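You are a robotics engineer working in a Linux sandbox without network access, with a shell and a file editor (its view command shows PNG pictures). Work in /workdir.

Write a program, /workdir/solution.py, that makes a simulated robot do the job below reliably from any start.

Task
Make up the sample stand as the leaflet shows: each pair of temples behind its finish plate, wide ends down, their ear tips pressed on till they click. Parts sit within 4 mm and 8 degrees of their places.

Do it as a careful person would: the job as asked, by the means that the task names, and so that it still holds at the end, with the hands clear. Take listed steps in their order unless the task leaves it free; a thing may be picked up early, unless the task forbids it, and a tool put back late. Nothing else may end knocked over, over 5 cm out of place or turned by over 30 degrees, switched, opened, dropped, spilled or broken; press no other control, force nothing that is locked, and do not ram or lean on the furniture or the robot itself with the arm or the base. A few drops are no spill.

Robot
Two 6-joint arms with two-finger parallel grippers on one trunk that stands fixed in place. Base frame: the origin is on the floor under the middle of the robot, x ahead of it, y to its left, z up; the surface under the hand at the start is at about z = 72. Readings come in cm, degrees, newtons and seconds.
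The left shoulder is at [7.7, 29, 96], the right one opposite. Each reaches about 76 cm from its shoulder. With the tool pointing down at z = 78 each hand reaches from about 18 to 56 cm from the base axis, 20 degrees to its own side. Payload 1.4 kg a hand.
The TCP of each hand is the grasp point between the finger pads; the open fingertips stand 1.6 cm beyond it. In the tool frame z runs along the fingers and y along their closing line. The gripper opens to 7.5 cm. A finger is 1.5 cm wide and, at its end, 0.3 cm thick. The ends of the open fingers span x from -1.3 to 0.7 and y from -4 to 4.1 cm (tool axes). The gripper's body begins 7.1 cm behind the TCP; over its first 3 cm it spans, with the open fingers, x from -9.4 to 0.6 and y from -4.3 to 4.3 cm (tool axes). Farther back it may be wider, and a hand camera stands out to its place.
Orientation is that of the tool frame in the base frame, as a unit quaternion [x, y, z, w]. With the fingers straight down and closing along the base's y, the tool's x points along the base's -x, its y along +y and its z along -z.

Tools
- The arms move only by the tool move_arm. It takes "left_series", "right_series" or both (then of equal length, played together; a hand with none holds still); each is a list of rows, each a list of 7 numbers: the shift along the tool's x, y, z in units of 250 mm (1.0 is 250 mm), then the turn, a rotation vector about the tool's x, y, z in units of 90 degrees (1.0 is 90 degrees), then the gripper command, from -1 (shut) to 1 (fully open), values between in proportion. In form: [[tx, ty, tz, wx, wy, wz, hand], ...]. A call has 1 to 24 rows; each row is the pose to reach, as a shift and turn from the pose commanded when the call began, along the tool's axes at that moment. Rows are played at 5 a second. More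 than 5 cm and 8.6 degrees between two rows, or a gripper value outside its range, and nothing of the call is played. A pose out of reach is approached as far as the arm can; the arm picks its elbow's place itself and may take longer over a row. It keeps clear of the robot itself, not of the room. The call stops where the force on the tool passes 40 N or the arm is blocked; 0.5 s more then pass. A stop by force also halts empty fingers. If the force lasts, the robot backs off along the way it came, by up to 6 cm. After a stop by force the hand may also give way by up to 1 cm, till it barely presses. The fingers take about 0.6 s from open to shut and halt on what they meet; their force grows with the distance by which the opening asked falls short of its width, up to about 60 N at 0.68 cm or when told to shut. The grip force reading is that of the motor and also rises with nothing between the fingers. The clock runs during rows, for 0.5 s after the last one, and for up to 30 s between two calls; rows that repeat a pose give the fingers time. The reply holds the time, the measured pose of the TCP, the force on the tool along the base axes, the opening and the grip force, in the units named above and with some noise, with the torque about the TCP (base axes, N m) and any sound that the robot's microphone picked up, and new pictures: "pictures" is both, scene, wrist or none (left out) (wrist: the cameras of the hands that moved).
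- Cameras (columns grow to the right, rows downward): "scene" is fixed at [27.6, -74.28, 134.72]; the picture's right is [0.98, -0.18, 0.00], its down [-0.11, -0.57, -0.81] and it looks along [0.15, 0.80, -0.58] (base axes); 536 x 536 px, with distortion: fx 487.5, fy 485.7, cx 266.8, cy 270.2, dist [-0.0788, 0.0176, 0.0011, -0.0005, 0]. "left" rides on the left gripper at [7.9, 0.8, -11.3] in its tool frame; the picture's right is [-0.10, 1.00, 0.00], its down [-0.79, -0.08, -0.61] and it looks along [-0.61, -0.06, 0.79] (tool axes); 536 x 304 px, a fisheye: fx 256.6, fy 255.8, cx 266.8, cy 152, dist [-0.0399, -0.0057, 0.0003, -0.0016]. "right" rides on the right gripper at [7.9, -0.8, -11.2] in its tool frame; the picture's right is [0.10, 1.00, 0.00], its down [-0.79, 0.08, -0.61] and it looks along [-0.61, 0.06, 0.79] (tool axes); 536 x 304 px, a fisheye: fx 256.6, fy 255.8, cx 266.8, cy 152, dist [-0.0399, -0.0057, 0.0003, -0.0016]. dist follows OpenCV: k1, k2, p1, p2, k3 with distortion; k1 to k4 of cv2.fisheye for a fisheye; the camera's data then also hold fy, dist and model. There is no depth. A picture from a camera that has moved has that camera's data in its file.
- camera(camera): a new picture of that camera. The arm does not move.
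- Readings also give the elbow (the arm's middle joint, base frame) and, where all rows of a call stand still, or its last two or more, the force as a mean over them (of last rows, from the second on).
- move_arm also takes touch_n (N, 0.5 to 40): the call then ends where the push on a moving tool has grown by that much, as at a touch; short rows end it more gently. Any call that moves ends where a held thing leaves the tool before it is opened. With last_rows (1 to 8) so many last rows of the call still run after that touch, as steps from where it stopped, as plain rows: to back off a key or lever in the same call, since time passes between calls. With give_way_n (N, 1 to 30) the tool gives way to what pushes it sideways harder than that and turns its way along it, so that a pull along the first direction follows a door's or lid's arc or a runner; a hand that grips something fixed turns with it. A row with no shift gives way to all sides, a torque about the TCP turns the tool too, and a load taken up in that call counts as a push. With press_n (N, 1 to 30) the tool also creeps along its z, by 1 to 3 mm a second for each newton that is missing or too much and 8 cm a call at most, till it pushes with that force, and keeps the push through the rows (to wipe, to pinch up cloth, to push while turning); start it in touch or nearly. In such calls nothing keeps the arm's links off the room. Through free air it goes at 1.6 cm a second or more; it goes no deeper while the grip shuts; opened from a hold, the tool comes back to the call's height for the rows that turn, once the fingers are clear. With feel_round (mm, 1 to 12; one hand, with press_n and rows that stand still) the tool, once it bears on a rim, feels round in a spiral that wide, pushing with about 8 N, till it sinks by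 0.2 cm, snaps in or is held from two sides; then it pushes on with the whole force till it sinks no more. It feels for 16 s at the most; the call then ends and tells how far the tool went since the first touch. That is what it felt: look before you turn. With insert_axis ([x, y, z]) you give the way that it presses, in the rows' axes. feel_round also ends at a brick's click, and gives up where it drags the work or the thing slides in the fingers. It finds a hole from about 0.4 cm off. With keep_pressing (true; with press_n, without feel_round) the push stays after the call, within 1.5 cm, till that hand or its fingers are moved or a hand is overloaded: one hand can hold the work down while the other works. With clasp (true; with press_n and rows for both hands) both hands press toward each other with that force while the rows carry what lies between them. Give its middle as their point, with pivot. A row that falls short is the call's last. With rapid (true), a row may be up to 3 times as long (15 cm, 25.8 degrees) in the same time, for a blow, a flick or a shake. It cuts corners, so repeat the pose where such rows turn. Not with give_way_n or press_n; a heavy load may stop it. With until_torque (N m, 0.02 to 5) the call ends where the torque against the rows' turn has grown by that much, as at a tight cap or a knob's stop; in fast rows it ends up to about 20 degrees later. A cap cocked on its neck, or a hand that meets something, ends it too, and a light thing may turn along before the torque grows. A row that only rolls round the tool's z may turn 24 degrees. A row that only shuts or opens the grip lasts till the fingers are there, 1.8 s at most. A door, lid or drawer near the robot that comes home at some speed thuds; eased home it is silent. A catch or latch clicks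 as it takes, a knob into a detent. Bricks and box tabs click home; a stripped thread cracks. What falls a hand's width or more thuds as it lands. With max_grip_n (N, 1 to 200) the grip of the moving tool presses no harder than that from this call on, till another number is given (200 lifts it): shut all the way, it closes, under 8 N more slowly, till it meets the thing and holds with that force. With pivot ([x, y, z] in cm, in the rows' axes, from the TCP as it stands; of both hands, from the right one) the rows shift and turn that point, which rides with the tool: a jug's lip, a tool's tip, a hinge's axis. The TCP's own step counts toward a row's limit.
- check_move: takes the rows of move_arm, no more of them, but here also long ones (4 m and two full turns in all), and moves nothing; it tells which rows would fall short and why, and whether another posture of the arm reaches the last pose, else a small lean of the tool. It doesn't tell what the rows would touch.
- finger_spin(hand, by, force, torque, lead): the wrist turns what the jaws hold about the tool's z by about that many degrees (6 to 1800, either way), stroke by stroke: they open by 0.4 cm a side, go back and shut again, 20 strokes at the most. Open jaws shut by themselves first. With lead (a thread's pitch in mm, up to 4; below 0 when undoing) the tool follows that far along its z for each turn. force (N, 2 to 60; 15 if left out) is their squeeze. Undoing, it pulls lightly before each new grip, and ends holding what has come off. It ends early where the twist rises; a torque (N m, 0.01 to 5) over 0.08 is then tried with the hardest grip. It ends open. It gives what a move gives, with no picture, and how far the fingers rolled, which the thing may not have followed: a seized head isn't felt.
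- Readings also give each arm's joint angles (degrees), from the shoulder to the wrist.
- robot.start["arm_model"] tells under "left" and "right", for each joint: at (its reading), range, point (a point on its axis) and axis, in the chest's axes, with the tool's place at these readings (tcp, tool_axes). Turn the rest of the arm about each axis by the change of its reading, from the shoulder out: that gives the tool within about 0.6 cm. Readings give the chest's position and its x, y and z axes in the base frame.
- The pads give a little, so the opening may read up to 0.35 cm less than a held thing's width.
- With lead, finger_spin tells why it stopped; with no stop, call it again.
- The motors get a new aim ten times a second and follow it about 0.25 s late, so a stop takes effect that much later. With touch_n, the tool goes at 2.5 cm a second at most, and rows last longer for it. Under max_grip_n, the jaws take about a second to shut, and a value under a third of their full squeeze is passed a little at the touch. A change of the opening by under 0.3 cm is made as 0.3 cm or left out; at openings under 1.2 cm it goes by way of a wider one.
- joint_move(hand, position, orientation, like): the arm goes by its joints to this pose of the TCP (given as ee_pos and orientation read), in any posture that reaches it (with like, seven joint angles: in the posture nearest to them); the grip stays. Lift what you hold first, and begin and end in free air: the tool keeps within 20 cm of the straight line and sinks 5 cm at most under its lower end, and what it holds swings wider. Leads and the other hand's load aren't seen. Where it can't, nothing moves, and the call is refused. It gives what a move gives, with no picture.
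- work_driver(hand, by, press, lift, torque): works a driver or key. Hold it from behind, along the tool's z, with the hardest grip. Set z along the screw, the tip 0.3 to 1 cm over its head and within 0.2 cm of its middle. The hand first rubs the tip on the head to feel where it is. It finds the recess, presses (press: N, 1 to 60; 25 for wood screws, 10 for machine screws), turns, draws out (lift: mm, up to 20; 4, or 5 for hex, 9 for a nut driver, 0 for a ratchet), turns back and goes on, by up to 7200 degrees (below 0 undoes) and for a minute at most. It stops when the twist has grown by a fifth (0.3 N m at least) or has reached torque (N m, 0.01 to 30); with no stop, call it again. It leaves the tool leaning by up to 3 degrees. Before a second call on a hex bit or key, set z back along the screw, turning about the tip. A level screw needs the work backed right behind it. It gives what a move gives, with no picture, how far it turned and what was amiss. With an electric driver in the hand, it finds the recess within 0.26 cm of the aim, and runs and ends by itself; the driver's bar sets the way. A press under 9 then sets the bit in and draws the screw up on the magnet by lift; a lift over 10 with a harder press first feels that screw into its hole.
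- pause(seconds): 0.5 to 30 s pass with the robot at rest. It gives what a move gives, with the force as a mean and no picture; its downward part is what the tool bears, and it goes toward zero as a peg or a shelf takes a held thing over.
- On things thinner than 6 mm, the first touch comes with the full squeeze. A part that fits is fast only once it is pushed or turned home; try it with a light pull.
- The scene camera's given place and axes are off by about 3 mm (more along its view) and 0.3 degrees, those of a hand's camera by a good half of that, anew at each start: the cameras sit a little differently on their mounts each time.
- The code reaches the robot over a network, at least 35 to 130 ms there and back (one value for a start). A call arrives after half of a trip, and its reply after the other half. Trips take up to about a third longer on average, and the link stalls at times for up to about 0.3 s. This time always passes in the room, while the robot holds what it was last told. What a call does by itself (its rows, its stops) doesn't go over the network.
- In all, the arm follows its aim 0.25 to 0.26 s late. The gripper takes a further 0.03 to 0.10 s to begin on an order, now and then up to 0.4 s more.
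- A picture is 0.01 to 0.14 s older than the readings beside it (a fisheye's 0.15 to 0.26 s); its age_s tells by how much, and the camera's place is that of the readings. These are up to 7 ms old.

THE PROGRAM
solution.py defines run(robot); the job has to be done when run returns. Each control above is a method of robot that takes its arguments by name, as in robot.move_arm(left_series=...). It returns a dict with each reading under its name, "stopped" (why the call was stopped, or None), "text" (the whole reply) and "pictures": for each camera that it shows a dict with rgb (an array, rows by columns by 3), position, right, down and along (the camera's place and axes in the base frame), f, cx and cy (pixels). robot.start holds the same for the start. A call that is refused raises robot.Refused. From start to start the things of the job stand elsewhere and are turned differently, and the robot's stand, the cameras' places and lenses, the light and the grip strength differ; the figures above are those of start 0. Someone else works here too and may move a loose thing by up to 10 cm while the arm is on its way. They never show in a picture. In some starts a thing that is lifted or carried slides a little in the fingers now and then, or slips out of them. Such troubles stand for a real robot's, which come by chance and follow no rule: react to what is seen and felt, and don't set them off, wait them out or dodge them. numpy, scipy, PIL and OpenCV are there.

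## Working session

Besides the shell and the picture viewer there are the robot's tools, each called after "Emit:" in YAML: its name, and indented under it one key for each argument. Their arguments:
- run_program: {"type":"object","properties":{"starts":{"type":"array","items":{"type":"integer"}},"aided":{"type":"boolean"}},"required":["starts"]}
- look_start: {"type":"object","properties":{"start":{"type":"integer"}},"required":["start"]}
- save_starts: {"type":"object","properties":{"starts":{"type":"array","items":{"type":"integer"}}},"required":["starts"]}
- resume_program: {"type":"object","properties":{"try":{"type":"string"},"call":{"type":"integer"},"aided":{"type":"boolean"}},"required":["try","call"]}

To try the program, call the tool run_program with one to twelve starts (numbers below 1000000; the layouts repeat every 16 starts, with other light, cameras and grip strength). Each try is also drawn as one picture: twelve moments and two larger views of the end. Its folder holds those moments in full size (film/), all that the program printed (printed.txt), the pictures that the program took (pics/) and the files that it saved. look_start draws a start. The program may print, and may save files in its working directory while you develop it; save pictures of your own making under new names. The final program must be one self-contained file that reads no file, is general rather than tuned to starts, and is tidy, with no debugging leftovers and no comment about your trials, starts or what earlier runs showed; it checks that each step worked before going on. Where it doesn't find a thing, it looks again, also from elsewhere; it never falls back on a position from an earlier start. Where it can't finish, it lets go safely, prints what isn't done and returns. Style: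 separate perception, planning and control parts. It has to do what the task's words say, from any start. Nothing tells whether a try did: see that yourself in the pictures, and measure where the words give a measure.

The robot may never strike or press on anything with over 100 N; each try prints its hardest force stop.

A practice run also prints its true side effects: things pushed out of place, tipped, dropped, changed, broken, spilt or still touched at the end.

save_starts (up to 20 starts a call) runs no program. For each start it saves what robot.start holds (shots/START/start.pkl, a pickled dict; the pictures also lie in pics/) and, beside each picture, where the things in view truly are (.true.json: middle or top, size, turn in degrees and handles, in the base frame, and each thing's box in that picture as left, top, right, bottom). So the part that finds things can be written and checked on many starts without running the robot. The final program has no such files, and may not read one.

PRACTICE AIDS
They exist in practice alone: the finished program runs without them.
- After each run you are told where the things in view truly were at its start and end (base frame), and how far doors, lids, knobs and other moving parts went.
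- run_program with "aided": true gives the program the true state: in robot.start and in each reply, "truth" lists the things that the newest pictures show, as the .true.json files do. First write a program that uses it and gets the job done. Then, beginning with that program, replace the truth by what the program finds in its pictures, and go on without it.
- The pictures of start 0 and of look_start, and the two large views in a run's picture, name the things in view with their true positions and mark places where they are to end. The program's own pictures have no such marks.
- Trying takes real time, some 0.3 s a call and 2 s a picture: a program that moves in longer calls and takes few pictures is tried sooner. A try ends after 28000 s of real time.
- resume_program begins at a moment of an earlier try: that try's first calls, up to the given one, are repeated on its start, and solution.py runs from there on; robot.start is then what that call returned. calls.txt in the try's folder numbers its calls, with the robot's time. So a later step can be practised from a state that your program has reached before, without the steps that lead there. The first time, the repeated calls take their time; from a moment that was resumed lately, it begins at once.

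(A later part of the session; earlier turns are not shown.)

```bash
cd /workdir && cat src/60_job.py
```

```text
# ======================================================================================
# The job
# ======================================================================================

STEPS = [(TEMPLE, FINISHES[:2]), (TEMPLE, FINISHES[2:]), (TIP, FINISHES[:2]), (TIP, FINISHES[2:]), (PLATE, FINISHES)]
# Points of the table to look at in turn, each with the hand of its side.
OVERVIEWS = [(50, 8), (50, -6), (46, 28), (46, -22), (62, 2), (60, -22), (34, -18), (58, 30), (36, 22), (62, -4), (40, 2)]
ATTEMPTS = 9


class Job:
    def __init__(self, robot):
        self.robot, self.world = robot, World()
        self.hands = {side: Hand(robot, self.world, side) for side in SIDES}
        for side, hand in self.hands.items():
            hand.other = self.hands[OTHER[side]]
        self.calibrated = set()
        self.seen_by = {fixture: set() for fixture in self.world.fixtures}
        self.random = np.random.default_rng(0)

    @property
    def linked(self):
        """Whether both hands have seen the same thing, so that each knows where the other's finds lie."""
        return any(len(self.seen_by[fixture]) == 2 for fixture in self.world.fixtures[:-1])

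    @property
    def laden(self):
        return next((hand for hand in self.hands.values() if hand.load), None)

    def view(self, side, target, distance, swing=0):
        """A picture of a point from above; None if the hand can't get there."""
        hand = self.hands[side]
        joints = viewpoint(Room(self.world, side, alone=True), target, distance, swing)
        if joints is None:
            return None
        if not hand.load and hand.arm.opening < 7.5:
            hand.arm.set_opening(7.5)
        hand.travel(joints)
        picture = hand.picture()
        if side not in self.calibrated:
            self.world.calibrate_mount(picture)
            self.calibrated.add(side)
        if self.linked:
            self.world.track(picture, widths=(22, 8, 3))
        return picture

    def survey(self):
        """Finds the stand, the racks and the leaflet, from ever other places."""
        world = self.world
        for lap, (x, y) in itertools.product(range(3), OVERVIEWS):
            if self.linked and all(fixture.found for fixture in world.fixtures[:-1 if lap else None]):
                return
            side, linked = "left" if y > 0 else "right", self.linked
            aside = self.random.uniform(-4, 4, 2) * lap
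            picture = self.view(side, np.r_[aside + (x, y), TABLE], 40 - 2 * lap, self.random.uniform(-15, 15) * lap)
            for fixture in world.fixtures if picture else ():
                if not (fixture.found and linked) and locate(world, picture, fixture):
                    self.seen_by[fixture].add(side)
        raise Trouble("not found: " + ", ".join(str(fixture) for fixture in world.fixtures if not fixture.found))

    def inspect(self, rack):
        """Looks at a rack from close by, till its parts' colours are clear."""
        side = min(SIDES, key=lambda side: np.linalg.norm(shoulder(side) - rack.world[:3, 3]))
        for farther, swing in itertools.product((0, 5), (0, 25, -25)):
            picture = self.view(side, rack.world[:3, 3] + 3 * Z, 20 + 0.8 * rack.kind.length + farther, swing)
            if picture and name_colours(self.world, picture, rack):
                return
        rack.found = False
        raise Trouble(f"the parts in the {rack} can't be made out")

    def get_bearings(self):
        world = self.world
        self.survey()
        for rack in world.racks.values():
            if not rack.known:
                self.inspect(rack)
                rack.known = True
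        if not world.stand.known:
            for side in SIDES:
                self.view(side, world.stand.world[:3, 3] + 3 * Z, 25)
            world.stand.known = True

    def recover(self):
        """Gets both hands clear after a step that failed, and drops what may have been learnt wrongly."""
        world = self.world
        lost = not all(fixture.found for fixture in world.fixtures[:-1])
        for hand in self.hands.values():
            hand.back_off(12 if lost else 4)
            hand.arm.anchor()
            world.belief.doubt(hand.tool, [0.4] * 6)
            if hand.load:
                hand.load.local = inverse(hand.grasp.tool)
                world.belief.forget(hand.load, [0.06] * 3 + [0.7] * 3)
        for part in world.parts:
            if part.seat:
                world.stand_in(part, part.seat)

    def persist(self, action):
        """Does something, and tries again from clear of the work where it fails."""
        for attempt in range(ATTEMPTS):
            try:
                if attempt:
                    self.recover()
                self.get_bearings()
                return action(attempt)
            except (Trouble, self.robot.Refused) as trouble:
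                print("Trying again:", trouble)
                for fixture in getattr(trouble, "fixtures", ()):
                    fixture.found = False
        raise Trouble("too many attempts failed")

    def face_stand(self, attempt):
        """Turns the empty stand on the spot, if its front could not be reached later on."""
        for _ in range(3):
            way = not plates_reachable(self.world) and stand_turn(self.world)
            if not way:
                return
            self.hands[way[0]].slide_stand(*way[1:])
            self.get_bearings()

    def put_down(self, hand, seat):
        """Puts a held part into its seat, or on its way there; with no seat, into any free one."""
        way = destination(self.world, hand.load, hand.grasp, seat)
        if not way:
            raise Trouble(f"the {hand.load} can't be put down as it is held")
        Fitting(hand, *way).run()

    def fill(self, seat, attempt):
        """Brings the right part into a seat. A part that keeps failing to go in is gripped anew."""
        world = self.world
        if self.laden and attempt % 4 == 3:
            self.put_down(self.laden, None)
        for _ in range(4):
            hand = self.laden
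            if not hand and world.part_in(seat):
                return
            if not hand:
                picks = picks_for(world, seat)
                if not picks:
                    raise Trouble(f"no {seat.colour} {seat.kind.name} can be brought to its place")
                _, part, grasp = min(picks, key=lambda pick: pick[0] + 0.5 * attempt * self.random.random())
                hand = self.hands[grasp.side]
                hand.pick(part, grasp)
            self.put_down(hand, seat)
        raise Trouble(f"the {seat.colour} {seat.kind.name} does not get to its place")

    def seats_for(self, kind, finishes):
        """The seats of one step, those farthest from the rack first."""
        world = self.world
        if kind is TIP:
            seats = [tip_seat(world.part_in(seat)) for seat in self.seats_for(TEMPLE, finishes)]
        else:
            seats = [seat for seat in world.seats if seat.kind is kind and seat.colour in finishes]
        return sorted(seats, key=lambda seat: -np.linalg.norm((seat.world - world.racks[kind].world)[:2, 3]))

    def make_up(self):
        for hand in self.hands.values():
            hand.arm.anchor()
        self.persist(self.face_stand)
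        for kind, finishes in STEPS:
            for seat in self.seats_for(kind, finishes):
                self.persist(functools.partial(self.fill, seat))

    def withdraw(self):
        for hand in self.hands.values():
            hand.back_off(4)
            hand.travel(PARK[hand.side])


def run(robot):
    job = Job(robot)
    try:
        job.make_up()
    except Trouble as trouble:
        print("Giving up:", trouble)
    job.withdraw()
```

```bash
cd /workdir && cat src/50_hand.py
```

```text
# ======================================================================================
# Control: what a hand can do
# ======================================================================================

HOVER = 0.45
PRESSES = (14, 18, 22)
SLIDE = np.array([0.2, 0.03, 0.2, 0.5, 3, 1])


class Hand:
    """An arm with its gripper and camera, steered by what the cameras see."""

    def __init__(self, robot, world, side):
        self.robot, self.world, self.side = robot, world, side
        self.arm, self.tool = Arm(robot, world, side), world.tools[side]
        self.other = self.load = self.grasp = None
        self.vantages = []  # from where it has watched the other hand's present load

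    def picture(self):
        """A picture taken with the arm at rest."""
        eye = (forward(self.side, self.arm.joints) @ CAMERA_MOUNT[self.side])[:3, 3]
        for _ in range(4):
            data = self.robot.camera(camera=self.side)["pictures"][self.side]
            drift, eye = np.linalg.norm(data["position"] - eye), np.array(data["position"])
            if drift < 0.075:
                break
            self.robot.pause(seconds=0.5)
        return self.world.receive(self.side, data)

    def look(self, *subjects):
        """Improves the belief with a new picture. Gives the support for the first subject, if that is in view."""
        try:
            return self.world.track(self.picture(), subjects).get(subjects[0])
        except Gone:
            self.world.belief.doubt(self.tool, [0.5] * 6)
            return self.world.track(self.picture(), subjects, (30, 10, 3)).get(subjects[0])

    def expect(self, part, *others):
        support = self.look(part, *others)
        if support and support.count >= 15 and support.mean < 0.1:
            raise Trouble(f"the {part} is not to be seen where it should be")

    def joints_to(self, place):
        joints = self.world.joints_to(self.side, place)
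        if joint_room(joints) < 0.5:
            raise Trouble(f"the {self.side} hand does not reach that far")
        return joints

    def way_to(self, joints):
        room, opening = Room(self.world, self.side), self.tool.opening
        alone = Room(self.world, self.side, alone=True).clearance(joints, opening, self.load)
        if room.clearance(joints, opening, self.load) < min(alone, 2.4) - 0.01:
            return None
        return route(room, self.arm.joints, joints, opening, self.load)

    def travel(self, joints):
        """Goes to joint angles through free air; the other hand makes room if it has to."""
        way = self.way_to(joints)
        if not way and not self.other.load:
            self.other.arm.follow(self.other.way_to(PARK[self.other.side]) or [[self.other.arm.joints]])
            way = self.way_to(joints)
        if not way:
            raise Trouble(f"the {self.side} hand has no free way")
        self.arm.follow(way)

    def line(self, place, speed=1.2):
        way = line_to(self.world, self.side, self.tool.world, place)
        if not way:
            raise Trouble(f"the {self.side} hand does not reach that far")
        self.arm.follow([way], speed)

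    def motions(self, joints, point):
        """How a degree at each joint shifts a point of the tool and turns the tool."""
        joints = joints + self.tool.offsets
        return jacobian(self.side, joints, apply(forward(self.side, joints), point))

    def settle(self, place, point, flat, up, tries=4):
        """Brings the tool to a pose, so that a point of it is within the given distances of its own."""
        joints = self.joints_to(place)
        self.arm.home_in(joints, self.motions(joints, point) / np.array([[flat, flat, up, 2, 2, 2.5]]).T, tries)

    def back_off(self, height):
        """Rises straight up, as far as that is free and within reach."""
        room, opening = Room(self.world, self.side), self.tool.opening
        room.floor = TABLE
        least = min(room.clearance(self.arm.joints, opening), 0.5) - 0.2
        for rise in np.arange(height, 0, -1):
            way = line_to(self.world, self.side, self.tool.world, raised(self.tool.world, rise))
            if way and joint_room(way[-1]) > 3 and all(room.clearance(joints, opening) > least for joints in way):
                return self.arm.follow([way], 1.5)

    def pick(self, part, grasp):
        """Takes a part out of its seat."""
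        def above(height):
            return raised(part.world @ grasp.tool, height)

        neighbours = [other for other in self.world.parts if other.parent is part.parent and other is not part]
        self.arm.set_opening(grasp.opening)
        self.travel(self.joints_to(above(grasp.depth + 1.2)))
        self.world.loosen(part.seat.fixture)
        for other in (part, *neighbours):
            self.world.stand_in(other, other.seat)
        self.expect(part, *neighbours)
        self.settle(above(grasp.depth + 0.9), PAD, 0.15, 0.5)
        self.expect(part, *neighbours)
        self.line(above(0))
        for _ in range(4):
            self.expect(part)
            miss = np.abs(apply(inverse(part.world), apply(self.tool.world, PAD)) - apply(grasp.tool, PAD))
            if (miss < (0.15, 0.15, 0.22)).all():
                break
            self.settle(above(0), PAD, 0.08, 0.15)
        self.arm.set_opening(0)
        if not self.grips(grasp):
            self.arm.set_opening(grasp.opening)
            raise Trouble(f"the fingers missed the {part}")
        seat, self.load, self.grasp = part.seat, part, grasp
        self.other.vantages.clear()
        self.world.take_into(part, self.tool)
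        self.line(raised(self.tool.world, seat.depth + 2.1), 1)
        self.world.loosen(seat.fixture)
        self.find_load()

    def grips(self, grasp):
        return max(grasp.span - 0.4, 0.04) < self.tool.opening < grasp.span + 0.3

    def check_grip(self):
        if not self.grips(self.grasp):
            part, self.load = self.load, None
            part.local, part.parent, part.lost = part.world, None, True
            raise Trouble(f"the {part} has left the fingers")

    def find_load(self):
        """Sees how the held part sits in the fingers; it may have slid."""
        belief = self.world.belief
        self.check_grip()
        belief.doubt_about(self.load, self.tool.world @ pose(PAD), SLIDE)
        self.expect(self.load)

    def watch_from(self, seat):
        """Goes where its camera sees a seat from another side than the other hand's. Tells whether it got there."""
        heights = np.linspace(-2.5, 3, 8) if seat.kind is TIP else np.linspace(0.2, 3, 6)
        points = apply(seat.world, np.outer(seat.depth + heights, Z))
        subjects = [self.other.load] + [seat.frame] * (seat.kind is TIP)
        rival = self.world.cameras[self.other.side].world[:3, 3]
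        joints = vantage(Room(self.world, self.side), points, subjects, rival, self.vantages)
        if joints is None:
            return False
        if self.arm.opening < 7.5:
            self.arm.set_opening(7.5)
        way = self.way_to(joints)
        if way:
            self.arm.follow(way)
            self.vantages.append(self.world.cameras[self.side].world[:3, 3])
        return bool(way)

    def let_go(self, seat):
        part = self.load
        self.arm.set_opening(self.grasp.opening)
        self.world.settle_into(part, seat)
        self.load = None
        self.world.loosen(seat.fixture)
        self.line(raised(self.tool.world, self.grasp.depth + 1.2))
        self.expect(part, *[frame for frame in part.lineage()[1:] if isinstance(frame, Part)])

    def slide_stand(self, grip, path):
        """Takes the empty stand by its upper tier and slides it through poses."""
        stand = self.world.stand
        self.arm.set_opening(7.5)
        self.travel(self.joints_to(raised(stand.world @ grip, 4)))
        self.look(stand)
        self.line(raised(stand.world @ grip, 1.5))
        self.look(stand)
        self.line(stand.world @ grip, 0.7)
        self.settle(stand.world @ grip, PAD, 0.3, 0.15)
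        try:
            self.arm.set_opening(0)
            if abs(self.tool.opening - 2 * ROW) > 0.5:
                raise Trouble("the fingers missed the stand")
            self.arm.follow([[self.joints_to(place @ grip) for place in path[1:]]], 1.5)
        finally:
            self.arm.set_opening(7.5)
            stand.found = stand.known = False
        self.back_off(16)


class Fitting:
    """Puts a held part into a seat, watched by both hands' cameras."""

    def __init__(self, hand, seat, facing):
        self.hand, self.seat, self.facing = hand, seat, facing
        self.world, self.arm, self.part = hand.world, hand.arm, hand.load
        self.onto_temple = isinstance(seat.frame, Part)
        self.temples = [other for other in self.world.contents(seat.fixture) if self.onto_temple and other.kind is TEMPLE
                        and np.linalg.norm((other.world - seat.world)[:2, 3]) < 4.5]
        self.watched = False

    def above(self, height, offset=(0, 0)):
        """The tool's pose with the part's foot at a height over the mouth."""
        return self.seat.world @ pose((*offset, self.seat.depth + height)) @ self.facing @ inverse(self.part.local)

    @property
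    def foot(self):
        """Where the part's foot is, from the middle of the mouth."""
        return apply(inverse(self.seat.world), self.part.world[:3, 3]) - self.seat.depth * Z

    def look(self):
        belief = self.world.belief
        self.hand.check_grip()
        if self.onto_temple:
            belief.doubt(self.seat.frame, (0, 0, 0, 0.4, 0.4, 0))
        belief.doubt_about(self.part, self.hand.tool.world @ pose(PAD), SLIDE / 10)
        self.hand.expect(self.part, *self.temples)
        if self.watched:
            self.hand.other.look(self.part, *self.temples)

    def run(self):
        hand = self.hand
        hand.travel(hand.joints_to(self.above(2)))
        self.world.loosen(self.seat.fixture)
        self.watched = hand.other.watch_from(self.seat)
        hand.find_load()
        if self.watched:
            hand.other.look(self.part, *self.temples)
        for scatter in (0, 0.04, 0.1):
            hand.line(self.above(HOVER + 0.4))
            self.look()
            self.hover(self.world.belief.random.normal(0, scatter, 2))
            if self.dip():
                break
            hand.line(raised(hand.tool.world, 0.8 - self.foot[2]))
        else:
            raise Trouble(f"the {self.part} did not go in")
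        if self.onto_temple:
            self.press_on()
        else:
            self.push_home()
        hand.let_go(self.seat)

    def hover(self, offset):
        """Comes to rest over the mouth, so that lowering the shoulder alone leads into it."""
        for attempt in range(6):
            goal = self.hand.joints_to(self.above(-0.05, offset))
            motions = self.hand.motions(goal, self.part.local[:3, 3])
            goal[1] += HOVER / motions[2, 1]
            motions[:2] -= np.outer(motions[:2, 1] / motions[2, 1], motions[2])
            scale = motions / np.array([[0.06, 0.06, 0.3] + [1.5 if self.part.kind is PLATE else 2.5] * 3]).T
            self.gap = scale @ (goal - self.arm.joints)
            if np.linalg.norm(self.gap) < 1.35 + 0.15 * attempt:
                return
            self.arm.home_in(goal, scale)
            self.look()

    def dip(self):
        """Lowers the shoulder. Tells whether the foot went into the mouth."""
        rate = self.hand.motions(self.arm.joints, self.part.local[:3, 3])[2, 1]
        for beyond in (0.75, 1.0, 1.2):
            self.arm.follow([[self.arm.joints - np.eye(6)[1] * (self.foot[2] + beyond) / rate]])
            if self.foot[2] < -0.55:
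                break
        self.look()
        if self.foot[2] < -0.35:
            return np.linalg.norm(self.foot[:2]) < 0.3
        if not self.onto_temple:
            self.world.rest_on(self.part, self.seat)
        return False

    def push_home(self):
        for beyond in (0.1, 0.6, 1.0):
            self.hand.line(self.above(-self.seat.depth - beyond), 0.7)
            self.look()
            if self.foot[2] < 0.3 - self.seat.depth:
                return
        raise Trouble(f"the {self.part} does not go home")

    def press_on(self):
        """Brings the temple upright by the held ear tip, and presses that on till it clicks."""
        hand, temple, tip = self.hand, self.seat.frame, self.part
        self.arm.sounds.clear()
        hand.line(self.above(-1.3), 0.6)
        self.look()
        if np.linalg.norm(self.foot[:2]) > 0.27:
            raise Trouble(f"the {tip} missed its temple")
        home = temple.seat.world @ self.seat.local @ self.facing @ inverse(tip.local)
        hand.line(raised(home, 0.5), 0.5)
        hand.settle(raised(home, 0.4), tip.local[:3, 3], 0.1, 0.3, 3)
        hand.line(raised(home, -1.1), 0.5)
        if (hand.tool.world - home)[2, 3] < -0.5:
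            raise Trouble(f"the {tip} went past its temple")
        temple.local = temple.seat.local
        for force in PRESSES:
            if "snap" not in "".join(self.arm.sounds):
                self.arm.press(apply(inverse(hand.tool.parent.world), temple.world[:3, 3]), force)
        if "snap" not in "".join(self.arm.sounds):
            raise Trouble(f"the {tip} did not click")
```

```bash
cd /workdir && cat src/10_geometry.py src/20_vision.py
```

```text
"""Makes up the sample stand: temples, then ear tips, then finish plates.

Lengths are in cm, angles in degrees, poses are 4 x 4 matrices in the base frame.
"""
import contextlib
import functools
import itertools

import cv2
import numpy as np
from scipy.optimize import linear_sum_assignment
from scipy.spatial import ConvexHull
from scipy.spatial.distance import cdist
from scipy.spatial.transform import Rotation

# ======================================================================================
# Geometry and kinematics
# ======================================================================================

X, Y, Z = np.eye(3)
SIDES = ("left", "right")
OTHER = {"left": "right", "right": "left"}
MIRROR = {"left": -1, "right": 1}
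JOINT_RANGE = np.array([[-148, 173], [-88, 118], [24, 175], [-88, 88], [2, 178], [-118, 118]], float)
UPPER_ARM = 26.4
FOREARM = np.array([24.5, 0, 6.0])
WRIST_LINK = 7.4
WRIST_TO_TCP = np.array([-4.4, 0, -16.63])
POINTING_DOWN = np.diag([-1.0, 1, -1])


def unit(v):
    return v / (np.linalg.norm(v, axis=-1, keepdims=True) + 1e-12)


def about(axis, degrees):
    """Rotation matrix about coordinate axis 0, 1 or 2."""
    c, s = np.cos(np.radians(degrees)), np.sin(np.radians(degrees))
    i, j = (axis + 1) % 3, (axis + 2) % 3
    m = np.eye(3)
    m[i, i], m[i, j], m[j, i], m[j, j] = c, -s, s, c
    return m


def turn(vector):
    return cv2.Rodrigues(np.radians(np.asarray(vector, float)))[0]


def turn_of(matrix):
    return Rotation.from_matrix(matrix[:3, :3]).as_rotvec(degrees=True)


def pose(position=(0, 0, 0), rotation=None):
    m = np.eye(4)
    m[:3, 3] = position
    if rotation is not None:
        m[:3, :3] = rotation
    return m


HALF_TURN = pose(rotation=about(2, 180))


def inverse(m):
    return pose(-m[:3, 3] @ m[:3, :3], m[:3, :3].T)


def apply(m, points):
    return np.asarray(points, float) @ m[:3, :3].T + m[:3, 3]


def raised(m, height):
    return pose(height * Z) @ m


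def heading(m):
    return np.degrees(np.arctan2(m[1, 0], m[0, 0]))


def corners(low, high):
    return np.array(list(itertools.product(*zip(low, high))), float)


def shoulder(side):
    return np.array([6, -30.0 * MIRROR[side], 96])


def chain(side, q):
    """The tool's pose, and a point on and the direction of each joint's axis."""
    s = MIRROR[side]
    r1 = about(2, s * q[0])
    r2 = r1 @ about(1, q[1])
    r3 = r2 @ about(1, q[2] - 90)
    r4 = r3 @ about(1, q[3] - 90)
    r6 = r4 @ about(0, -s * (q[4] - 90)) @ about(2, -s * q[5])
    base = shoulder(side)
    upper = base + 2 * r1[:, 0]
    elbow = upper + UPPER_ARM * r2[:, 2]
    fore = elbow + r3 @ FOREARM
    wrist = fore - WRIST_LINK * r4[:, 2]
    tool = pose(wrist + r6 @ WRIST_TO_TCP, r6 @ POINTING_DOWN)
    axes = [s * Z, r1[:, 1], r1[:, 1], r1[:, 1], -s * r4[:, 0], -s * r6[:, 2]]
    return tool, np.array([base, upper, elbow, fore, wrist, wrist]), np.array(axes)


def forward(side, q):
    return chain(side, q)[0]


def jacobian(side, q, point):
    """Shift (cm) of a point of the tool, and the tool's turn, for a degree at each joint."""
    _, points, axes = chain(side, q)
    return np.vstack([np.radians(np.cross(axes, point - points)).T, axes.T])


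def joints_for(side, tool):
    """Joint angles that give this pose of the tool, or None beyond the arm's length."""
    s = MIRROR[side]
    r6 = tool[:3, :3] @ POINTING_DOWN
    wrist = tool[:3, 3] - r6 @ WRIST_TO_TCP - shoulder(side)
    swing = np.degrees(np.arctan2(wrist[1], wrist[0]))
    m = about(2, -swing) @ r6
    lean = np.arctan2(m[0, 2], m[2, 2])
    out = np.hypot(wrist[0], wrist[1]) + WRIST_LINK * np.sin(lean) - 2
    up = wrist[2] + WRIST_LINK * np.cos(lean)
    fore = np.linalg.norm(FOREARM)
    cosine = (out ** 2 + up ** 2 - UPPER_ARM ** 2 - fore ** 2) / (2 * UPPER_ARM * fore)
    if abs(cosine) > 1:
        return None
    bend = np.arccos(cosine)
    q2 = np.degrees(np.arctan2(out, up) - np.arctan2(fore * np.sin(bend), UPPER_ARM + fore * cosine))
    q3 = np.degrees(bend + np.arctan2(FOREARM[2], FOREARM[0]))
    q5 = 90 + s * np.degrees(np.arcsin(np.clip(m[1, 2], -1, 1)))
    q6 = -s * np.degrees(np.arctan2(m[1, 0], m[1, 1]))
    return np.array([s * swing, q2, q3, np.degrees(lean) - q2 - q3 + 180, q5, q6])


def joint_room(q):
    """Degrees left to the nearest joint limit."""
    return -np.inf if q is None else min((q - JOINT_RANGE[:, 0]).min(), (JOINT_RANGE[:, 1] - q).min())


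def gripper_pieces(opening):
    """The gripper as convex pieces (their corners) in the tool frame."""
    pieces = []
    for s in (1, -1):
        def ring(back, z, thickness):
            return [(x, s * (opening / 2 + y), z) for x in (back, 0.6) for y in (0, thickness)]
        rings = [ring(-0.55, 1.6, 0.28), ring(-2.9, -0.7, 0.68), ring(-5.3, -3, 1.56),
                 ring(-9.7, -4.6, 2.2) + ring(-9.7, -6, 2.5)]
        pieces += [np.array(a + b) for a, b in zip(rings, rings[1:])]
    return pieces + [corners((-10, -4.3, -8.3), (0.6, 4.3, -6)), corners((-7.4, -3, -20), (-1.4, 3, -8.3)),
                     corners((6.4, -2.4, -13.5), (9.6, 2.4, -9.8)), corners((-2, -1.5, -13), (7, 1.5, -11))]

# ======================================================================================
# Perception: pictures, shapes and their edges
# ======================================================================================

CAMERA_MOUNT = {"left": pose((7.90, 0.77, -11.24), turn((-28.46, -31.38, 91.79))),
                "right": pose((7.90, -0.77, -11.22), turn((-30.58, -27.73, 81.12)))}
OPPONENTS = np.array([[1 / 3, 1, 0], [1 / 3, -1, -1], [1 / 3, 0, 1]], np.float32)


class Picture:
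    """A picture with its lens. Colours are given as logarithms: brightness, redness and blueness."""

    def __init__(self, name, data):
        self.name = name
        self.rgb = np.asarray(data["rgb"])
        u, _, v = np.linalg.svd(np.column_stack([data["right"], data["down"], data["along"]]))
        self.stated_pose = pose(data["position"], u @ v)
        self.focal = np.array([data["f"], data["fy"]])
        self.centre = np.array([data["cx"], data["cy"]])
        self.distortion = np.array(data["dist"])
        self.fisheye = data["model"] == "fisheye"
        self.smooth = cv2.GaussianBlur(self.rgb.astype(np.float32), (0, 0), 0.55)
        self.grey = np.array([4.6, 0, 0])

    def project(self, points):
        """Pixels of points given in the camera's frame."""
        k = self.distortion
        if self.fisheye:
            radius = np.hypot(points[..., 0], points[..., 1]) + 1e-9
            angle = np.minimum(np.arctan2(radius, points[..., 2]), 1.4)
            plane = points[..., :2] * (angle * np.polyval([*k[::-1], 1], angle ** 2) / radius)[..., None]
        else:
            x, y = np.moveaxis(np.clip(points[..., :2] / np.maximum(points[..., 2:], 1e-3), -2, 2), -1, 0)
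            r2 = x * x + y * y
            gain = 1 + r2 * (k[0] + r2 * (k[1] + r2 * k[4]))
            plane = np.stack([x * gain + 2 * k[2] * x * y + k[3] * (r2 + 2 * x * x),
                              y * gain + 2 * k[3] * x * y + k[2] * (r2 + 2 * y * y)], -1)
        return plane * self.focal + self.centre

    def inside(self, pixels, margin=3):
        size = np.array(self.rgb.shape[1::-1])
        within = ((pixels >= margin) & (pixels <= size - 1 - margin)).all(-1)
        if self.fisheye:
            within &= np.linalg.norm(pixels - self.centre, axis=-1) < 1.01 * self.focal[0] - margin
        return within

    def rgb_at(self, pixels):
        flat = np.ascontiguousarray(pixels, np.float32).reshape(len(pixels), -1, 2)
        values = cv2.remap(self.smooth, flat, None, cv2.INTER_LINEAR, borderMode=cv2.BORDER_REPLICATE)
        return values.reshape(*pixels.shape[:-1], 3)

    def colours_of(self, rgb):
        """Colours relative to the table's grey."""
        colours = np.log(rgb + 18) @ OPPONENTS
        colours[..., 0] = np.log(rgb @ OPPONENTS[:, 0] + 18)
        return colours - self.grey.astype(np.float32)

    def at(self, pixels):
        return self.colours_of(self.rgb_at(pixels))


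CREASE, OUTLINE, SHAFT, END = range(4)
EDGE = np.dtype([("point", float, 3), ("along", float, 3), ("outward", float, 3), ("half", float), ("kind", int)])


def edges_of(point, along, outward, half, kind):
    edges = np.zeros(len(point), EDGE)
    edges["point"], edges["along"], edges["outward"] = point, along, outward
    edges["half"], edges["kind"] = half, kind
    return edges


class Solid:
    """A convex piece, for hiding and for clearance."""

    def __init__(self, points):
        hull = ConvexHull(points)
        self.points = hull.points[hull.vertices]
        self.planes = np.unique(hull.equations.round(5), axis=0)
        self.filling = np.array([(a + b) / 2 for a, b in itertools.combinations_with_replacement(self.points, 2)])

    def distance(self, points):
        """Never more than the true distance; below zero inside."""
        return (points @ self.planes[:, :3].T + self.planes[:, 3]).max(-1)

    def hides(self, eye, points, margin):
        start = self.planes[:, :3] @ eye + self.planes[:, 3] - margin
        slope = (points - eye) @ self.planes[:, :3].T
        crossing = -start / np.where(np.abs(slope) < 1e-9, 1e-9, slope)
        enters = np.where(slope < 0, crossing, 0).max(1)
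        leaves = np.where(slope >= 0, crossing, 1).min(1)
        return np.maximum(enters, 0) < np.minimum(leaves, 1)


class Prism:
    """A y-z outline (counter-clockwise) drawn along x. Its pieces are the corners of each convex part."""

    def __init__(self, outline, length, pieces=None, spacing=0.35, padding=0):
        ring = np.array([(0, y, z) for y, z in outline], float)
        normals = unit(np.cross(np.roll(ring, -1, 0) - ring, X))
        half = X * length / 2
        self.solids = [Solid(np.vstack([ring[piece] - half, ring[piece] + half])) for piece in pieces or [slice(None)]]
        lines, surface = [], []
        for i, (a, b) in enumerate(zip(ring, np.roll(ring, -1, 0))):
            lines += [(a - half, a + half, normals[i - 1], normals[i]),
                      (a - half, b - half, -X, normals[i]), (a + half, b + half, X, normals[i])]
            rows, columns = (2 + int(span / (2.5 * spacing)) for span in (np.linalg.norm(b - a), length))
            if normals[i, 2] > -0.5:
                surface += [np.linspace(p - half, p + half, columns) for p in np.linspace(a, b, rows)]
        self.spheres = np.pad(np.vstack(surface), ((0, 0), (0, 1)), constant_values=padding)
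        rows = []
        for a, b, first, second in lines:
            count = max(1, int(np.linalg.norm(b - a) / spacing))
            rows += [(a + (b - a) * (k + 0.5) / count, unit(b - a), first, second) for k in range(count)]
        self.samples = np.array(rows)

    def edges(self, eye):
        point, along, first, second = np.moveaxis(self.samples, 1, 0)
        sight = unit(eye - point)
        facing = np.column_stack([(sight * first).sum(1), (sight * second).sum(1)])
        kind = np.where(facing.min(1) > 0, CREASE, OUTLINE)
        return edges_of(point, along, first + second, 0, kind)[facing.max(1) > 0]


def block(length, depth, height, foot=0.0, spacing=0.35):
    back = depth / 2
    return Prism([(-back, foot), (back, foot), (back, height), (-back, height)], length, spacing=spacing)


class Rod:
    """A slim part along z, given by rows of height, half width and half thickness."""

    def __init__(self, sections, squareness):
        self.sections = np.array(sections, float)
        angle = np.radians(np.arange(0, 360, 15))
        ring = np.column_stack([np.cos(angle), np.sin(angle)])
        self.ring = np.sign(ring) * np.abs(ring) ** (2 / squareness)
        self.points = np.array([(a * x, b * y, z) for z, a, b in sections for x, y in self.ring])
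        self.solids = [Solid(corners(self.points.min(0), self.points.max(0)))]
        z, half = self.sections.T[:2]
        heights = np.linspace(0.2, z[-1] - 0.3, int(z[-1] / 0.5))
        self.spheres = np.column_stack([heights[:, None] * Z, np.interp(heights, z, half)])

    def edges(self, eye):
        z, a, b = self.sections.T
        heights = np.arange(0.3, z[-1] - 0.45, 0.25)
        across = unit(np.cross(Z, eye))
        radii = np.column_stack([np.interp(heights, z, a), np.interp(heights, z, b)])
        half = ((radii * across[:2]) @ self.ring.T).max(1)
        found = [edges_of(heights[:, None] * Z, Z, across, half, SHAFT)]
        for height, way, width in ((0, -Z, half[0]), (z[-1], Z, half[-1])):
            outward = unit(np.cross(np.cross(height * Z - eye, way), height * Z - eye))
            point = self.points[np.argmax(self.points @ outward)]
            found.append(edges_of([point - (point @ across) * across], across, outward, width, END))
        return np.concatenate(found)


class OpenFingers:
    """The outline of the fully open fingers, as their own camera sees it."""

    solids = []

    def __init__(self):
        inner = [(-0.55, 3.72, 1.6), (-5.3, 4.12, -3)]
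        outer = [(0.6, 4.02, 1.6), (0.6, 4.2, 0.3), (0.6, 4.5, -0.9), (0.6, 5.31, -3)]
        found = []
        for side, (line, way) in itertools.product((1, -1), ((inner, -1), (outer, 1))):
            line = np.array(line) * (1, side, 1)
            for a, b in zip(line, line[1:]):
                points = np.linspace(a, b, int(np.linalg.norm(b - a) / 0.25))[1:]
                found.append(edges_of(points, unit(b - a), way * side * Y, 0, OUTLINE))
        self.outline = np.concatenate(found)

    def edges(self, eye):
        return self.outline


# Brightness, redness and blueness against the table's grey, each with its spread.
COLOURS = {
    "grey": ((0.3, 0, 0), (0.6, 0.07, 0.07)),
    "white": ((0.75, 0.02, 0), (0.22, 0.07, 0.07)),
    "tan": ((0.1, 0.14, -0.19), (0.6, 0.06, 0.08)),
    "gold": ((0, 0.22, -0.56), (0.5, 0.08, 0.17)),
    "nickel": ((0.25, 0.03, 0), (0.5, 0.05, 0.05)),
    "copper": ((-0.1, 0.5, -0.26), (0.5, 0.15, 0.12)),
    "black": ((-0.85, 0.03, 0.04), (0.28, 0.08, 0.08)),
    "brown": ((-0.5, 0.45, -0.22), (0.4, 0.13, 0.1)),
    "blue": ((-0.2, -0.36, 0.6), (0.5, 0.15, 0.16)),
    "green": ((-0.45, -0.6, -0.35), (0.45, 0.2, 0.13)),
    "red": ((-0.15, 1.03, -0.02), (0.45, 0.2, 0.1)),
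}


def likeness(colours, name):
    """From 0 to 1: how well colours fit the named one."""
    if name not in COLOURS:
        return np.ones(colours.shape[:-1])
    mean, spread = COLOURS[name]
    return 1 / (1 + (((colours - mean) / spread) ** 2).sum(-1) ** 2 / 25)


PROFILE_STEP = 0.5
CANDIDATES = 4


def edge_candidates(picture, pixels, normals, half, kind, colour, reach):
    """Searches along each normal. Gives the shifts (pixels) of the likeliest edges and their worth."""
    pad = 14
    shifts = np.arange(-np.ceil(reach.max()) - pad, np.ceil(reach.max()) + pad + 0.1, PROFILE_STEP)
    tangents = normals[:, ::-1] * (1, -1)
    line = pixels[:, None] + shifts[:, None] * normals[:, None]

    def beside(distance):
        return picture.rgb_at(line + (distance * tangents)[:, None])

    def moved(values, distance):
        steps = np.round(np.broadcast_to(distance, len(values)) / PROFILE_STEP).astype(int)
        index = np.clip(np.arange(len(shifts)) + steps[:, None], 0, len(shifts) - 1)
        return values[np.arange(len(values))[:, None], index]

    smear = np.where(kind == END, 0.3 * half, 1.2)[:, None]
    rgb = (beside(-smear) + beside(0 * smear) + beside(smear)) / 3
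    profile = picture.colours_of(rgb)
    change = moved(profile, -1) - moved(profile, 1)
    strength = np.linalg.norm(change, axis=2)
    slope = np.linalg.norm((moved(rgb, -1) - moved(rgb, 1)) @ OPPONENTS, axis=2)  # logarithms would shift edges to the dark
    alike = likeness(profile, colour)
    if (kind >= SHAFT).any():
        width = np.maximum(half, 1.2)
        rising, falling = -moved(change, -width), moved(change, width)
        closed = (unit(rising) * unit(falling)).sum(2)
        flanks = np.stack([profile - picture.colours_of(beside(way * (half + 2.5)[:, None])) for way in (1, -1)])
        ridge = np.linalg.norm(flanks, axis=3).min(0)
        within, beyond = (sum(moved(ridge, way * d) for d in (1.5, 3, 4.5)) / 3 for way in (-1, 1))
        shaft = (kind == SHAFT)[:, None]
        trust = np.where(shaft, alike * np.clip(1.2 + closed, 0.2, 1),
                         moved(alike, -2.5) * np.clip(1.3 - 1.3 * beyond / (within + 1e-3), 0, 1))
        strength, slope = (np.where(shaft, np.sqrt(moved(one, -width) * moved(one, width)), one) for one in (strength, slope))
    else:
        trust = np.maximum(moved(alike, -2), moved(alike, -1.5))
        if colour == "grey":
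            differs = np.where(change[..., 0] > 0, 1, 0.5) * (0.3 + 0.7 * moved(alike, 2))
        else:
            differs = np.where(moved(alike, 2.5) <= trust, 1, 0.4)
        trust = trust * np.where((kind == OUTLINE)[:, None], differs, 0.7)
    before, after = moved(slope, -PROFILE_STEP), moved(slope, PROFILE_STEP)
    peak = (slope >= before) & (slope > after) & (np.abs(shifts) <= reach[:, None])
    worth = peak * trust * strength ** 2 / (strength ** 2 + 0.06 ** 2)
    exact = shifts + PROFILE_STEP * np.clip((before - after) / (2 * (before - 2 * slope + after) - 1e-9), -1, 1)
    best = np.argsort(-worth, axis=1)[:, :CANDIDATES]
    return np.take_along_axis(exact, best, 1), np.take_along_axis(worth, best, 1)


def best_shift(model, shifts, worth, noise, random):
    """Finds z, a priori standard normal, for which model @ z meets the most candidates.

    Gives z and the weight that each edge has in it.
    """
    def votes(z, blur):
        gaps = shifts - (z @ model.T)[..., None]
        return worth * np.exp(-0.5 * (gaps / blur) ** 2)

    def score(z, blur):
        return (votes(z, blur).max(-1) / noise ** 2).sum(-1) - 0.5 * (z ** 2).sum(-1)

    size = model.shape[1]
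    spread = np.sqrt((model ** 2).sum(1).mean())
    blurs = np.geomspace(max(0.3 * spread, 1.2), 0.6, 7)
    starts = np.zeros((1, size))
    if spread > 1:
        trials = 1.3 * random.standard_normal((int(min(1500, 150 * spread)), size))
        scores = np.concatenate([score(batch, blurs[0]) for batch in np.array_split(trials, 10)])
        starts = np.vstack([starts, trials[np.argsort(-scores)[:12]]])
    z = starts
    for blur in np.repeat(blurs, 2):
        vote = votes(z, blur)
        total = vote.sum(-1) + 1e-12
        weight = total / (total + 0.25) / noise ** 2 / max(1, blur) ** 2
        aim = (vote * shifts).sum(-1) / total
        normal = np.eye(size) + (model.T * weight[:, None]) @ model
        z = np.linalg.solve(normal, ((weight * aim) @ model)[..., None])[..., 0]
    best = np.argmax(score(z, 0.8))
    return z[best], weight[best], votes(z[best], 0.8).max(-1)
```

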